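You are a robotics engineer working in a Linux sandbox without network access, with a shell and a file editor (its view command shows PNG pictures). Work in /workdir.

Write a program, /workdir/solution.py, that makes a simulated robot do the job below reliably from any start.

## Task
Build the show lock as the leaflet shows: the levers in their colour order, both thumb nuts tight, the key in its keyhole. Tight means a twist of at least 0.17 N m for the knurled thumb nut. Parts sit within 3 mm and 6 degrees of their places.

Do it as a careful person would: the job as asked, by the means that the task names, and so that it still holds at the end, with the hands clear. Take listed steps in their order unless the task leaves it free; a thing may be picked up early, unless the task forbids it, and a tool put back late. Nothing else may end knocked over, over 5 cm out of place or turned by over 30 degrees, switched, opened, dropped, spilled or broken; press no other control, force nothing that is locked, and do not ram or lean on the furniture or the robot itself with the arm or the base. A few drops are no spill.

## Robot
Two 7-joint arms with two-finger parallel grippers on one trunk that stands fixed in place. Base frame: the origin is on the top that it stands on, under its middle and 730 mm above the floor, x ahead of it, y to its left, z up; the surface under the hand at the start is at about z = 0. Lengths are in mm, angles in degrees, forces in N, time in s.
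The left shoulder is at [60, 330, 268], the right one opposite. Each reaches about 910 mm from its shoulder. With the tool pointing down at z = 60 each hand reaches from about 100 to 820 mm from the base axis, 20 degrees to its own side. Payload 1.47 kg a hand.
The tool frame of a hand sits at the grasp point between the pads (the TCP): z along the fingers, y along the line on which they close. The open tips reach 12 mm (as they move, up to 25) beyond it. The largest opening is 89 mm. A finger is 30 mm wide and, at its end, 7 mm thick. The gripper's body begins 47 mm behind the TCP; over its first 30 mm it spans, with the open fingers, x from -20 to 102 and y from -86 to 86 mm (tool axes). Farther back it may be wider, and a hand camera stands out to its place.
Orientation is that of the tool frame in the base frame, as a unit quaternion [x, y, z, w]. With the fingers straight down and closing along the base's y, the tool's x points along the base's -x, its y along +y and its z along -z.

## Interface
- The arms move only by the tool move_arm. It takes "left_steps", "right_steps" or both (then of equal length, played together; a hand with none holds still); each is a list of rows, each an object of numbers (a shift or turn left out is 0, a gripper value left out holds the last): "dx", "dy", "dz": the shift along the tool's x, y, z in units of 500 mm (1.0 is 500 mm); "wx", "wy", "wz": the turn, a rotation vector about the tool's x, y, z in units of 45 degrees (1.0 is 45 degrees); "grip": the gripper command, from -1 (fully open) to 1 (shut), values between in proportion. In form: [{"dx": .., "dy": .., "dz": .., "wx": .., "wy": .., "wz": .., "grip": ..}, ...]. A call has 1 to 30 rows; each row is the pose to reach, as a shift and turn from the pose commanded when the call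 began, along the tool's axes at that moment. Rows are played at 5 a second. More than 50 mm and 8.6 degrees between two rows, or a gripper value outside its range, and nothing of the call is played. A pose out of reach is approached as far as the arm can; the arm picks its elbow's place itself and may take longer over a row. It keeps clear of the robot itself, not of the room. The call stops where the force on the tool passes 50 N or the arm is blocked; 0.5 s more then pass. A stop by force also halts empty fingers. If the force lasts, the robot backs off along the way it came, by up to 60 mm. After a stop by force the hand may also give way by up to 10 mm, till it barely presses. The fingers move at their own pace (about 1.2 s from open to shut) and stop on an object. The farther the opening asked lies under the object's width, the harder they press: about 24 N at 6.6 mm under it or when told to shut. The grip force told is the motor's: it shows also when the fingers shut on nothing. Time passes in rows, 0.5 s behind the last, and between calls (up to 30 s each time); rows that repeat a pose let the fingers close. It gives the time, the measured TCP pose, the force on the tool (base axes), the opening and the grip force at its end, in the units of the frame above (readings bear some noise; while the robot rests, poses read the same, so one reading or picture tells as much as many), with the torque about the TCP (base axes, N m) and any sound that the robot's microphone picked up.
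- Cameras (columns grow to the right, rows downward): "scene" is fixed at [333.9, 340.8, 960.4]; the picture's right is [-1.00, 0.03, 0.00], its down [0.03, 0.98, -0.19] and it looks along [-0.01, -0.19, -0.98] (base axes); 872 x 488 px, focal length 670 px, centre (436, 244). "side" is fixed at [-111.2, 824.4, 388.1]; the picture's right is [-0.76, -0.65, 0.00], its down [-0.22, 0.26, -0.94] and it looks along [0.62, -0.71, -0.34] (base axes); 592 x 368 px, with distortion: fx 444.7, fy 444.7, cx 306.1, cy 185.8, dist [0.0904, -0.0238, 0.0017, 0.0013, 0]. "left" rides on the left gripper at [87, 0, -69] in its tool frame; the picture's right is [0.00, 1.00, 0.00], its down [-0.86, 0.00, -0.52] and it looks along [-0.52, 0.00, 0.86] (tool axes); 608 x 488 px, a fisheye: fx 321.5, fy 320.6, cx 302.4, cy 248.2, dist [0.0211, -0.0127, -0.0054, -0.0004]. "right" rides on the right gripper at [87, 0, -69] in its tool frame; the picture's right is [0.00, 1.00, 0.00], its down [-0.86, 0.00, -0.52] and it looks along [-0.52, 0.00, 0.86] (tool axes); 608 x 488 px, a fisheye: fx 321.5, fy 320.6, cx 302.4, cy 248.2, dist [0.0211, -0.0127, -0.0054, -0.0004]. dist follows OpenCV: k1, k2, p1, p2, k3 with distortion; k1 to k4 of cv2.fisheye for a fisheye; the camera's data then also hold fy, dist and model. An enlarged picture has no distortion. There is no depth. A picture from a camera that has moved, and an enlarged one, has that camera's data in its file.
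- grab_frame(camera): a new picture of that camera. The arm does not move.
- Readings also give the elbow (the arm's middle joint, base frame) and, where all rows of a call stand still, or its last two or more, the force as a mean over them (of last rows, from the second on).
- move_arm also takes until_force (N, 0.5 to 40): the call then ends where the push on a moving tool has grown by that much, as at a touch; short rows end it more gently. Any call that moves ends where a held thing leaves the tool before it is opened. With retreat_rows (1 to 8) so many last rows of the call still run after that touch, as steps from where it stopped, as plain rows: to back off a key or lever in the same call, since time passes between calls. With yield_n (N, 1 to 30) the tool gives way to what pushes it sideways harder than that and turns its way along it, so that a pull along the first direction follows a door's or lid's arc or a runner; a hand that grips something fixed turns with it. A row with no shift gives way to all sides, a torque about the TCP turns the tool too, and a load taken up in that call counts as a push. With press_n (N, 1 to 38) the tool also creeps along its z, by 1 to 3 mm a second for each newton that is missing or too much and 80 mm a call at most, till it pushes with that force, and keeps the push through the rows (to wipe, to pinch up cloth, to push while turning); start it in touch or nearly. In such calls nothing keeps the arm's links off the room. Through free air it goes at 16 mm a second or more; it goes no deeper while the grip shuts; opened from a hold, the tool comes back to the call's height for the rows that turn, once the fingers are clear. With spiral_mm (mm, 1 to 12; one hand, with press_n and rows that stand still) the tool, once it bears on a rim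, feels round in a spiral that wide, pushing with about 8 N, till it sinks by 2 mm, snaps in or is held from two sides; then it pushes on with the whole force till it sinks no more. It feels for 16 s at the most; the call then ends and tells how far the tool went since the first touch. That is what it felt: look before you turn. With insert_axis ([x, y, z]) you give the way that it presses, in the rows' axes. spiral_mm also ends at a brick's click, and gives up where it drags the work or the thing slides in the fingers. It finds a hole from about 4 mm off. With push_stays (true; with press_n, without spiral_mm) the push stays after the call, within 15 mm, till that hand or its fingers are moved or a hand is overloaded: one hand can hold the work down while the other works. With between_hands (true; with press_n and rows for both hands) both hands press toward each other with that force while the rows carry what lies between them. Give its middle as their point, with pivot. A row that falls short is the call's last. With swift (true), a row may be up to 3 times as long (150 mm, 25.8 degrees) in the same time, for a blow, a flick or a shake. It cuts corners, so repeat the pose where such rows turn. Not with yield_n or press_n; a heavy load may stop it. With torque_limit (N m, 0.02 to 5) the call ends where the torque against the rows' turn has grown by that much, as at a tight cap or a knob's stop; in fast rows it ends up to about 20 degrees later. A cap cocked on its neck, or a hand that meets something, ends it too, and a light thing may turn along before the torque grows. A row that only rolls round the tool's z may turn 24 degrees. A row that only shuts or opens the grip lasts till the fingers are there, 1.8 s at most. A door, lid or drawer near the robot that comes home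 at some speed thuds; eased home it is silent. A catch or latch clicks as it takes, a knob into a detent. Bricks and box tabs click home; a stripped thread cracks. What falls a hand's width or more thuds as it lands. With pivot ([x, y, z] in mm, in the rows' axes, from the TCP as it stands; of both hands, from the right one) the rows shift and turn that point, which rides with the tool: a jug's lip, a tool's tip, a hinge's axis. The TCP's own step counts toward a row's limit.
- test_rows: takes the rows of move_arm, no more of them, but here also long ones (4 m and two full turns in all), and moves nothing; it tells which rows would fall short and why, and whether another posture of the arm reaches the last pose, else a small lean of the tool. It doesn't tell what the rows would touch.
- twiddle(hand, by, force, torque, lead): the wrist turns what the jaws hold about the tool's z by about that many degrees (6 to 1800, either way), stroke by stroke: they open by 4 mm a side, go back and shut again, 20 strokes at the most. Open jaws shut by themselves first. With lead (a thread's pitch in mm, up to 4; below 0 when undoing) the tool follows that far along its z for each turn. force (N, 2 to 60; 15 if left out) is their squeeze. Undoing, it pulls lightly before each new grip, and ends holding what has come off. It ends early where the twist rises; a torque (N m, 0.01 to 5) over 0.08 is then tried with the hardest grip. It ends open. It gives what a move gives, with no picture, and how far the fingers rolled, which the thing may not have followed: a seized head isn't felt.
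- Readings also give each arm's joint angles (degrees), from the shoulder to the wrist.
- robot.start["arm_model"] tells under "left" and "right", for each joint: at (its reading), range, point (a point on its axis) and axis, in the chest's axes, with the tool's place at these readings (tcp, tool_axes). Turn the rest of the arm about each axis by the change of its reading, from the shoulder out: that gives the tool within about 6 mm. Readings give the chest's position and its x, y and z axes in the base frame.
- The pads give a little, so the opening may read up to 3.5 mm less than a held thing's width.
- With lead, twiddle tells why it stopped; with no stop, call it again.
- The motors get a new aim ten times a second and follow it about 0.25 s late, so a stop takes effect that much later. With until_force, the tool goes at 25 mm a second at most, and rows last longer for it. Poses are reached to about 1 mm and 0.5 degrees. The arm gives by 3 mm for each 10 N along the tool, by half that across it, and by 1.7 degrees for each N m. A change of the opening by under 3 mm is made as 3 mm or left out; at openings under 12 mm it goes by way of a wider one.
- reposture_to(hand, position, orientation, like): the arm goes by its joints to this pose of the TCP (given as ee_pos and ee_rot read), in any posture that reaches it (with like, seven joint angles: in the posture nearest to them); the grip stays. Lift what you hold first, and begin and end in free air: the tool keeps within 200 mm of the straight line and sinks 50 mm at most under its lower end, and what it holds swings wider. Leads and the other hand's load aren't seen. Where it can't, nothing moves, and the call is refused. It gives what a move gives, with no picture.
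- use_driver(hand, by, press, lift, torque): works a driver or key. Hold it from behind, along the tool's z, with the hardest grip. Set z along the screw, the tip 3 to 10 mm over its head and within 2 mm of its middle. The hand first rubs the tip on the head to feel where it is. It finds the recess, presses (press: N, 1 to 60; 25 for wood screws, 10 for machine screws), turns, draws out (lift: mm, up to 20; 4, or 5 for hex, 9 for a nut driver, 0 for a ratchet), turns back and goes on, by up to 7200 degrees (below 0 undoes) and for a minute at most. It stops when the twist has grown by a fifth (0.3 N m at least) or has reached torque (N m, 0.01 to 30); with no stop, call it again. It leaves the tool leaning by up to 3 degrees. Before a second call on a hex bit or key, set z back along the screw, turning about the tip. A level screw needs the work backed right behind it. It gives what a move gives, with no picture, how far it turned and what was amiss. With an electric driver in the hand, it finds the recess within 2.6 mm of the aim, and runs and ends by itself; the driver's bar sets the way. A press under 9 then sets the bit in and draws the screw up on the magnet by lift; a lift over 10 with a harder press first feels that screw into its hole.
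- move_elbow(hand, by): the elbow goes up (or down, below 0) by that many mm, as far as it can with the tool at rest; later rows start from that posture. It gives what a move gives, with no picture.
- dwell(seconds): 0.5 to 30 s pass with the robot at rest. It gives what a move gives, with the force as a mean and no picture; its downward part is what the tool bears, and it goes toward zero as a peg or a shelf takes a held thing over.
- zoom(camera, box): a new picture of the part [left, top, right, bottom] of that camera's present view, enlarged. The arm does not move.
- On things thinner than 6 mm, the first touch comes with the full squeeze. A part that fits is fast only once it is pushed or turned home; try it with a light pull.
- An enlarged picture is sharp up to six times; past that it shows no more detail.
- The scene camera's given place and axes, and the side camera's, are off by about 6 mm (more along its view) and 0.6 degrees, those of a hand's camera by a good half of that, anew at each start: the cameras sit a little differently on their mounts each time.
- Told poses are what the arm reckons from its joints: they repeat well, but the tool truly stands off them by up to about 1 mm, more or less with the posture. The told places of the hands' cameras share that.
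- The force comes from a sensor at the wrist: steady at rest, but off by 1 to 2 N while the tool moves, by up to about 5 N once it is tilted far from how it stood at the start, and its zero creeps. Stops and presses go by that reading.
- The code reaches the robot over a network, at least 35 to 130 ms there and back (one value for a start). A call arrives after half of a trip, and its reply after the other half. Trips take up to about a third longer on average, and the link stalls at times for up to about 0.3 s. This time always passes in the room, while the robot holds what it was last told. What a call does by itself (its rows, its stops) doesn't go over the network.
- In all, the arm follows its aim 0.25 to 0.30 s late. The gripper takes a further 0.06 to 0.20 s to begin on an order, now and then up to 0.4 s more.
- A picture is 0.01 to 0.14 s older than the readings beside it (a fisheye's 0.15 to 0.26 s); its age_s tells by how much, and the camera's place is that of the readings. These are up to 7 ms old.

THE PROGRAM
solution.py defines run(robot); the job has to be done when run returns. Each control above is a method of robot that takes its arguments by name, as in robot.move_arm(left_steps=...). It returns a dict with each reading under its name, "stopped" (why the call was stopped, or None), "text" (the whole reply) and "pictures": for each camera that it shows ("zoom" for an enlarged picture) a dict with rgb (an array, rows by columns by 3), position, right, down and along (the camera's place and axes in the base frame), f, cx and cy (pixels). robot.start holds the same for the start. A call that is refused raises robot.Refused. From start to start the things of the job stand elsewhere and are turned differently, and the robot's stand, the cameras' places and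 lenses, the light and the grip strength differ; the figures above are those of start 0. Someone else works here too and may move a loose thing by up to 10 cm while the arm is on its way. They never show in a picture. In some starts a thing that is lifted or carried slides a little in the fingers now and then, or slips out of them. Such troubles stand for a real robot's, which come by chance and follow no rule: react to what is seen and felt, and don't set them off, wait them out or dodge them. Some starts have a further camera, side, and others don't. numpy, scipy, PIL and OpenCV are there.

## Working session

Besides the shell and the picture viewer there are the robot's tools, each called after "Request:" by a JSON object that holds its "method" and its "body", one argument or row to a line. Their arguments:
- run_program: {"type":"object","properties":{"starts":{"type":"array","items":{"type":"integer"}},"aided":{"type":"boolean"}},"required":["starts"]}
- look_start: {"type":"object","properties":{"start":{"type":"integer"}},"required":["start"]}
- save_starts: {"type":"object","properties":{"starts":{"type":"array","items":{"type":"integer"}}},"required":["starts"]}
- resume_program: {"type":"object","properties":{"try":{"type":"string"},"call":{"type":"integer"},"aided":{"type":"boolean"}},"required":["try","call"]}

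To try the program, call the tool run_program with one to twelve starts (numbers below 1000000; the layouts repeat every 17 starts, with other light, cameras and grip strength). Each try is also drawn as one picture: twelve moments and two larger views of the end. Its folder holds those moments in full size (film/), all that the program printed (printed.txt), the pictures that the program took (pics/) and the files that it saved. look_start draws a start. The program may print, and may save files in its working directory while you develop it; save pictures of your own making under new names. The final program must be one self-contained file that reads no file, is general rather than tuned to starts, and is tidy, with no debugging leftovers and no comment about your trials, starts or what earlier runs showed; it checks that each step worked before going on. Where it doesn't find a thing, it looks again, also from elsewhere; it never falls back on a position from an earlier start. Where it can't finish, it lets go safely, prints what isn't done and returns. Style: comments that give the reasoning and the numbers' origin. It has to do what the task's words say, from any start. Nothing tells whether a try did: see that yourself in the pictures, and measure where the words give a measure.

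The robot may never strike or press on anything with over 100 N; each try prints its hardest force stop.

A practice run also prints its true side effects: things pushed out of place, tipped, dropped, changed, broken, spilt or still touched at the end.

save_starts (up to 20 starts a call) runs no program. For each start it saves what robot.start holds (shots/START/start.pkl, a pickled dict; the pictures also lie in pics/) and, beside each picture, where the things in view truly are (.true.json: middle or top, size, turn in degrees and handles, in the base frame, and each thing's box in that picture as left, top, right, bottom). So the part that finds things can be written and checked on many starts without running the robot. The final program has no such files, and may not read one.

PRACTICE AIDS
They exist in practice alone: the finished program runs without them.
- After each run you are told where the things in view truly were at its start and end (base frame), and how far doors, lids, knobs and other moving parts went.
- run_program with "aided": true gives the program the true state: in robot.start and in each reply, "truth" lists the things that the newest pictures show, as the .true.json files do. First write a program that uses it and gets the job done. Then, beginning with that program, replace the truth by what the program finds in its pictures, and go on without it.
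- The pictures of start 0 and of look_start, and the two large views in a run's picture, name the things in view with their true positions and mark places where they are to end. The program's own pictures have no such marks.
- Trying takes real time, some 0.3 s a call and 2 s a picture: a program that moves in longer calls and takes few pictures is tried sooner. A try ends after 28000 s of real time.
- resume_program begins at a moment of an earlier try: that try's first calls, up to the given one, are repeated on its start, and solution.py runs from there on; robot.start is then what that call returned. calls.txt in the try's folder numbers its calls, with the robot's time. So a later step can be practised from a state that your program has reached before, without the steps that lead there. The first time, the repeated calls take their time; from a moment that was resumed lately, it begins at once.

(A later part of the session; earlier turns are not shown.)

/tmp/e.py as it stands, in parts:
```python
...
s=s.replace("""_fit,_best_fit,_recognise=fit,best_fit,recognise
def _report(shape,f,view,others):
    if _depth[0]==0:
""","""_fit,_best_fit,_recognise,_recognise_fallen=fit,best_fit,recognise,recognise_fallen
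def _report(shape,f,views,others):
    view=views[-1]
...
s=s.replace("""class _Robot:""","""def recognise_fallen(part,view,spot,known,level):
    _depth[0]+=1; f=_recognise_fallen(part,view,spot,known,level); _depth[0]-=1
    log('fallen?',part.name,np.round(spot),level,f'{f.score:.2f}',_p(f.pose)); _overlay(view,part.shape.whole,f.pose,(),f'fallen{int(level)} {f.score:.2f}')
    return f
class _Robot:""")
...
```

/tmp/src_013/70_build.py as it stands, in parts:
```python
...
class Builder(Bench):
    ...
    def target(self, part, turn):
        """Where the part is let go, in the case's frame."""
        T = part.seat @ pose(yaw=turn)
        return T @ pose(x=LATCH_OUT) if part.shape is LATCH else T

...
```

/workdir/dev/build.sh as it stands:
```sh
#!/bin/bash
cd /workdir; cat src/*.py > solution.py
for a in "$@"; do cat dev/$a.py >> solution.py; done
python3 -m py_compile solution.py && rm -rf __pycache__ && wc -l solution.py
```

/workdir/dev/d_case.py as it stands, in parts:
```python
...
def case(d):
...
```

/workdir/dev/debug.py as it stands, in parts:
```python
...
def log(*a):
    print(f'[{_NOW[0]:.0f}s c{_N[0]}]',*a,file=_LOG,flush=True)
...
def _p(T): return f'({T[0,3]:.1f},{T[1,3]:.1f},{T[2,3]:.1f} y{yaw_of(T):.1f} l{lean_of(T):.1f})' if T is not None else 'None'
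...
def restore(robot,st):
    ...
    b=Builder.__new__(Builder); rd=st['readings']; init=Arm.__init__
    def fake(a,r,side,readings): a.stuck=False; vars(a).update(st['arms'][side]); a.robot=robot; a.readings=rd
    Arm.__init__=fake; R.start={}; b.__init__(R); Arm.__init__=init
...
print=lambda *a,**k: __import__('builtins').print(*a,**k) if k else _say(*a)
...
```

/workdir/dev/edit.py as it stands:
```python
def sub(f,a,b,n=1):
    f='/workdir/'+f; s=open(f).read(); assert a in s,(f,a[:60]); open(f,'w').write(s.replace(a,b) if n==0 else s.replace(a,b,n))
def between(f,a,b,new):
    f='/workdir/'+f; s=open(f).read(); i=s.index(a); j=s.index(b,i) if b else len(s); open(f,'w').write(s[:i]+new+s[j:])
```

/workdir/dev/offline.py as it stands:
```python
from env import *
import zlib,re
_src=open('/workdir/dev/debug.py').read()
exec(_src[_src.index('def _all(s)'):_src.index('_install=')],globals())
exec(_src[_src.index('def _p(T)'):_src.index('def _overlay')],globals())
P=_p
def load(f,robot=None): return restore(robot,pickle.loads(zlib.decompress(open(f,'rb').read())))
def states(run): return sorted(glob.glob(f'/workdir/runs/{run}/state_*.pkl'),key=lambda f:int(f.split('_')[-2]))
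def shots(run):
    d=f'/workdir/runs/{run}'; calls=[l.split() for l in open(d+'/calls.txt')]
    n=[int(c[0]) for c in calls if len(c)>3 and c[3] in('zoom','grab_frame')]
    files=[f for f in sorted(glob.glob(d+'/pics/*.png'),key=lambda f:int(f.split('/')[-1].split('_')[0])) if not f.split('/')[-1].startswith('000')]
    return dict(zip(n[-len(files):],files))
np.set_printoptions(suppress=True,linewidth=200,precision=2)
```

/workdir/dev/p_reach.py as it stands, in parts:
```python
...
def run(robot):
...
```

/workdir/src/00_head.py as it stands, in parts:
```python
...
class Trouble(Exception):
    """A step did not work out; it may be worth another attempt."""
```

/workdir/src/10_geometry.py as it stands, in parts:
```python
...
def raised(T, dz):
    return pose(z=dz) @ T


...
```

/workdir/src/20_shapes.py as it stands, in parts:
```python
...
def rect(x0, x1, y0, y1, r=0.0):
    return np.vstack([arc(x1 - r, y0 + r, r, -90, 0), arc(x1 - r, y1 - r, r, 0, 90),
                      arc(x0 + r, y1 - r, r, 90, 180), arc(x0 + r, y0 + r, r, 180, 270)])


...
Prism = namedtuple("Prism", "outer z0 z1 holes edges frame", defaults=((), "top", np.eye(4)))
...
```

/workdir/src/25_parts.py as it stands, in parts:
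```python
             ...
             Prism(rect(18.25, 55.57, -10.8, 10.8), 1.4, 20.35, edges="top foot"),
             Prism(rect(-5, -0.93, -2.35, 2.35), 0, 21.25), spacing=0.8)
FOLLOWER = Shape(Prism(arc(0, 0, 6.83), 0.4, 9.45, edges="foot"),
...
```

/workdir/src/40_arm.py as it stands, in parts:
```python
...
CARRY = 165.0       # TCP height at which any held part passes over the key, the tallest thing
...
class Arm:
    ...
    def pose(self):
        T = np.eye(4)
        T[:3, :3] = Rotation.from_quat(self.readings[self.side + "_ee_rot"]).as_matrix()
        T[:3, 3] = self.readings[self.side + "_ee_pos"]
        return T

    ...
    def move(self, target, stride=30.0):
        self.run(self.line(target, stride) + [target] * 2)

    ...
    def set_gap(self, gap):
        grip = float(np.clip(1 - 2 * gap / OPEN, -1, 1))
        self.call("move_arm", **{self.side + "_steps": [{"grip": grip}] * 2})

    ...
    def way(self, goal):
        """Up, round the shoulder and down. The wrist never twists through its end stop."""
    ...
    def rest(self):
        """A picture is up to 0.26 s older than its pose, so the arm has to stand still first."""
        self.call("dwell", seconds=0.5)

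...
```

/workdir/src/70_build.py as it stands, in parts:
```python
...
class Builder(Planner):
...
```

```bash
cd /workdir/dev && sed -i 's/def fake(a,r,side,readings): a.stuck=False;/def fake(a,r,side,readings): a.stuck=False; a.most_tilt=71 if side=="left" else 46;/' debug.py && time python3 t7.py 2>&1 | cut -c1-200
```

```text
[('latch bar', '(321.0,375.4,0.0 y-110.6 l0.1)'), ('bolt', '(212.3,304.4,-0.7 y-3.2 l0.4)'), ('sleeve', '(208.8,47.9,-0.3 y95.2 l0.1)'), ('follower', '(236.6,-110.4,0.1 y61.6 l0.2)'), ('nut', '(381.2,
sleeve (0, 1, 0)
    sleeve (306.4,320.5,7.4 y33.7 l90.0) left cost 5.0 w15 pen1.2 [ 26. -55.   0.  -0.   0.] -> [ 27. 162.   0.  70.   0.] drop 0.2 lean 160->180 1.7s
    sleeve (160.0,39.8,-0.2 y3.7 l0.0) direct left [-71. 304.  38. -15.   0.   0.  -0.] [-52. 257.  61. -46.   0.   0.  -0.]
follower (1, 0, 0)
    follower (286.5,321.0,9.5 y-56.4 l90.0) left cost 4.3 w13.6 pen0.7 [26. 31.  0.  0.  0.] -> [  40. -103.    0.   70.   -0.] drop 0.0 lean 20->0 1.4s
    follower (320.0,240.0,-0.4 y-123.6 l0.0) direct right [ 65. 627.  50.  71.   0.   0.  -0.] [ 77. 528.  73.  -4.  -0.  -0.  -0.]
follower (0.9, 0.4, 0.16)
    follower (290.7,316.7,9.5 y-35.0 l90.0) left cost 4.3 w13.6 pen0.7 [26. 52. -0.  0. -0.] -> [  40. -110.    0.   70.   -0.] drop -0.0 lean 20->0 1.4s
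    follower (280.0,280.0,-0.4 y-145.0 l0.0) direct right [ 70. 649.  50.  45.   0.   0.   0.] [ 77. 528.  73.  -4.  -0.  -0.  -0.]
follower (0, 0, 1)
    follower (300.0,330.1,32.0 y-30.0 l179.8) left cost 35.5 w13.6 pen2.0 [49. -0. -0. -0.  0.] -> [ 28. 163.   0.  70.  -0.] drop 0.0 lean 110->90 3.7s
    follower (160.1,23.8,9.5 y0.2 l90.0) left cost 6.7 w13.6 pen0.7 [ 26. 160.   0.   0.  -0.] -> [40. 78. -0. 70. -0.] drop -0.0 lean 20->0 1.4s
    follower (160.0,-100.0,-0.4 y-147.9 l0.0) direct right [ 67. 251.  50.  46.   0.  -0.   0.] [ 77. 528.  73.  -4.  -0.  -0.  -0.]
nut (0, 0, 1)
    nut (300.0,330.0,13.0 y-30.0 l179.8) left cost 35.8 w23 pen2.3 [26. -0. -0. -0.  0.] -> [ 29. 162.   0.  70.  -0.] drop 0.0 lean 110->90 3.3s
    nut (160.0,33.5,12.0 y-0.3 l90.0) left cost 7.0 w23 pen1.0 [ 28. 160.   0.  -0.  -0.] -> [ 28. -74.   0.  70.  -0.] drop -0.0 lean 20->0 2.8s
    nut (340.0,240.0,0.0 y119.4 l0.0) direct left [-18. 294.  30.  -3.  -0.  -0.   0.] [-38. 269.  81. -10.  -0.   0.   0.]
nut (1, 0, 0)
    nut (294.2,327.1,12.0 y116.3 l90.0) left cost 4.6 w23 pen1.0 [28. 25. -0.  0. -0.] -> [ 28. -75.   0.  70.   0.] drop -0.0 lean 20->0 2.7s
    nut (280.0,260.0,0.0 y-86.3 l0.0) direct left [-18. 231.  30.  -9.  -0.  -0.  -0.] [-38. 269.  81. -10.  -0.   0.   0.]
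latch (0, 1, 0)
    latch bar (305.0,321.6,6.5 y30.7 l90.0) left cost 4.9 w27.9 pen1.0 [ 27. 114.  -0.  -0.  -0.] -> [ 34. -75.   0.  70.   0.] drop -0.0 lean 20->0 1.3s
    latch bar (300.0,260.0,0.0 y179.3 l0.0) direct right [ 72. 623.  28. -72.  -0.  -0.  -0.] [ 64. 561.  51. 108.   0.  -0.   0.]
latch (0, -1, 0)
    latch bar (295.2,338.5,6.5 y29.3 l90.0) left cost 8.1 w27.9 pen4.4 [ 26. -62.  -0.   0.  -0.] -> [ 33. -75.   0.  70.   0.] drop 0.0 lean 20->0 1.0s
    latch bar (240.0,260.0,0.0 y0.7 l0.0) direct right [ 69. 631.  28. 111.  -0.   0.   0.] [ 64. 561.  51. 108.   0.  -0.   0.]
latch (0, 0, 1)
    latch bar (301.3,330.8,15.7 y-150.0 l170.8) left cost 20.8 w5.7 pen8.6 [  28. -154.   -0.   55.   -0.] -> [ 75.  11.  -0. -60.  -0.] drop 0.0 lean 74->0 1.8s
    latch bar (160.0,20.0,0.0 y120.0 l0.0) direct left [-74. 284.  28.  14.  -0.   0.   0.] [ -32.  290.   51. -155.    0.   -0.    0.]
bolt (0, 1, 0)
    bolt (305.3,320.8,10.8 y30.0 l90.0) left cost 5.1 w37.4 pen0.5 [ 26. 114.   0.   0.   0.] -> [ 28. -77.   0.  70.   0.] drop -0.0 lean 20->2 1.8s
    bolt (360.4,260.0,0.7 y-179.6 l2.1) direct left [-15. 271.  31. 105.  -2.  -0.  -0.] [-40. 285.  54. -57.   0.   0.  -0.]
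bolt (0, 0, 1)
    bolt (299.8,329.9,21.2 y-150.0 l179.1) left cost 14.3 w16 pen3.5 [ 33.  29.   0. -35.   0.] -> [ 59. -89.   0.  70.  -0.] drop 0.0 lean 74->2 2.2s
    bolt (300.0,300.4,0.7 y-90.0 l2.1) direct left [-16. 249.  31.  16.   2.  -0.   0.] [-40. 285.  54. 123.  -0.  -0.  -0.]
collar (1, 0, 0)
    collar (297.9,328.6,7.5 y-56.3 l90.0) left cost 8.7 w15 pen2.1 [26. 32. -0. -0. -0.] -> [ 24. -73.   0.  65.  -0.] drop 2.3 lean 25->0 1.2s
    collar (320.0,240.0,-0.4 y-93.7 l0.0) direct left [-19. 275.  26.  45.   0.  -0.  -0.] [-51. 222.  67.   4.  -0.   0.   0.]
red (0, 0, 1)
    red lever (300.0,329.8,3.1 y-30.0 l179.8) left cost 14.7 w30 pen3.0 [ 29. -28.  -0. -25.  -0.] -> [ 47. -78.  -0.  70.  -0.] drop 0.0 lean 85->0 0.8s
    red lever (340.0,240.2,0.0 y90.0 l0.0) direct left [-13. 287.  25. 103.   0.   0.  -0.] [-44. 259.  52.  36.  -0.   0.   0.]
red (0, 0, -1)
    red lever (300.0,330.0,0.0 y30.0 l0.0) direct left [  3. 264.  25.  27.   0.   0.  -0.] [-44. 259.  52.  36.  -0.   0.   0.]
key (1, 0, 0)
    key (265.1,313.3,3.0 y115.5 l90.0) direct left [   3.  271.   30. -153.   -6.   45.    2.] [ -57.  241.   94. -131.    0.  -45.    0.]
key (-1, 0, 0)
    key (331.9,351.9,3.0 y-55.5 l90.0) direct right [ 72. 675.  30. -42.   6.  45.  -2.] [ 68. 488.  94. -75.  -0. -45.  -0.]
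real	0m35.913s
user	0m35.706s
sys	0m0.366s
```

```bash
cd /workdir/dev && python3 - <<'EOF'
from edit import *
sub('src/25_parts.py','''             Prism(rect(-5, -0.93,''','''             Prism(rect(19, 55, -10, 10), 0, 1.4, edges=""),
             Prism(rect(-5, -0.93,''')
EOF
sed -n 1,14p p_reach.py; cat > drops.py <<'EOF'

# ---- deliberate drops (debug only)
_CASES=[(297,143),(277,305),(327,168),(220,153),(267,154),(314,161),(318,158),(173,157),(276,131),(284,137),(216,118),(355,130),(277,167),(242,117),(349,191),(264,111),(347,174)]
_DROPS={0:'latch mid,follower case,red case,cover mid,key mid',2:'bolt lift,sleeve case,blue mid,collar case,nut case,key lift',
3:'latch case,sleeve mid,gold lift,cover case,nut mid',4:'bolt case,follower mid,green case,collar mid,key case',
5:'latch lift,sleeve lift,purple case,cover lift,nut case',9:'bolt mid,follower lift,red mid,collar lift,nut lift,key mid',
10:'latch case,follower case,blue case,cover case,key case',12:'bolt case,sleeve case,purple mid,nut case,key lift',
13:'latch mid,red lift,gold case,collar case,cover mid,nut mid',16:'bolt mid,sleeve mid,green mid,cover lift,key mid'}
_todo=[None]
_insert=Builder.insert
def _dropping(s,arm,part,target):
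    if _todo[0] is None:
        k=int(np.argmin([np.linalg.norm(s.case.pose[:2,3]-c) for c in _CASES])); _todo[0]=dict(d.split() for d in _DROPS.get(k,'').split(',') if d); log('layout',k,_todo[0])
    phase=_todo[0].pop(part.name.split()[0],None)
    if phase:
        tool=lambda h: s.case.pose@raised(target,h)@s.held.pose
        above=part.entry-target[2,3]; goal=tool(max(above+45,CARRY-20-tool(0)[2,3])); way=arm.way(goal)
        if phase=='mid': arm.run(way[:len(way)*6//10])
        if phase=='case': arm.run(way); arm.move(tool(above+s.chance.uniform(15,50)))
        arm.rest(); _say('DROP',part.name,phase); log(_p(arm.pose@inv(s.held.pose)))
        arm.set_gap(s.held.width+(26 if part is s.key else 4)); arm.rest(); arm.set_gap(0)
        raise Trouble('the part has slipped out of the fingers')
    return _insert(s,arm,part,target)
Builder.insert=_dropping
_say0=_say
def _say(*a):
    log('PRINT',*a)
    if 'slipped out' not in str(a[0]): __import__('builtins').print(f'[{_NOW[0]:.0f}s]',*[str(x).replace('Another attempt is needed: ','! ') for x in a])
EOF
cd .. && dev/build.sh debug drops && rm -rf keep/src_019 && cp -r src keep/src_019
```

```text
import re,pickle
CASES={0:(297,143),1:(277,305),2:(327,168),3:(220,153),4:(267,154),5:(314,161),6:(318,158),7:(173,157),8:(276,131),9:(284,137),10:(216,118),11:(355,130),12:(277,167),13:(242,117),14:(349,191),15:(264,111),16:(347,174)}
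def layout(robot):
    c=[t for t in robot.start['truth'] if 'lock case' in t['name']][0]; c=c.get('centre') or c.get('middle')
    return min(CASES,key=lambda k:np.hypot(CASES[k][0]-c[0],CASES[k][1]-c[1]))
def sweep(arm,beta,phi,tilt,z,gap):
    u=np.array([np.cos(np.radians(beta)),np.sin(np.radians(beta))]); base=np.array([60,330.])
    def at(r,zz=z): return downward(*(base+r*u),zz,beta+180+phi,tilt)@pose(z=5-tip_reach(gap))
    way=arm.way(at(230,z+60)); keep=np.unique(np.linspace(0,len(way)-1,10).round().astype(int))
    rs=np.linspace(230,60,18)
    try: t=arm.call('test_rows',**arm.rows([way[i] for i in keep]+[at(r) for r in rs]))['text']
    except Trouble as e: return None,'refused '+str(e)[:50],''
    m=re.search(r'\(row (\d+): (.*?); short by ([\d.]+) mm and ([\d.]+)',t)
2174 solution.py
```

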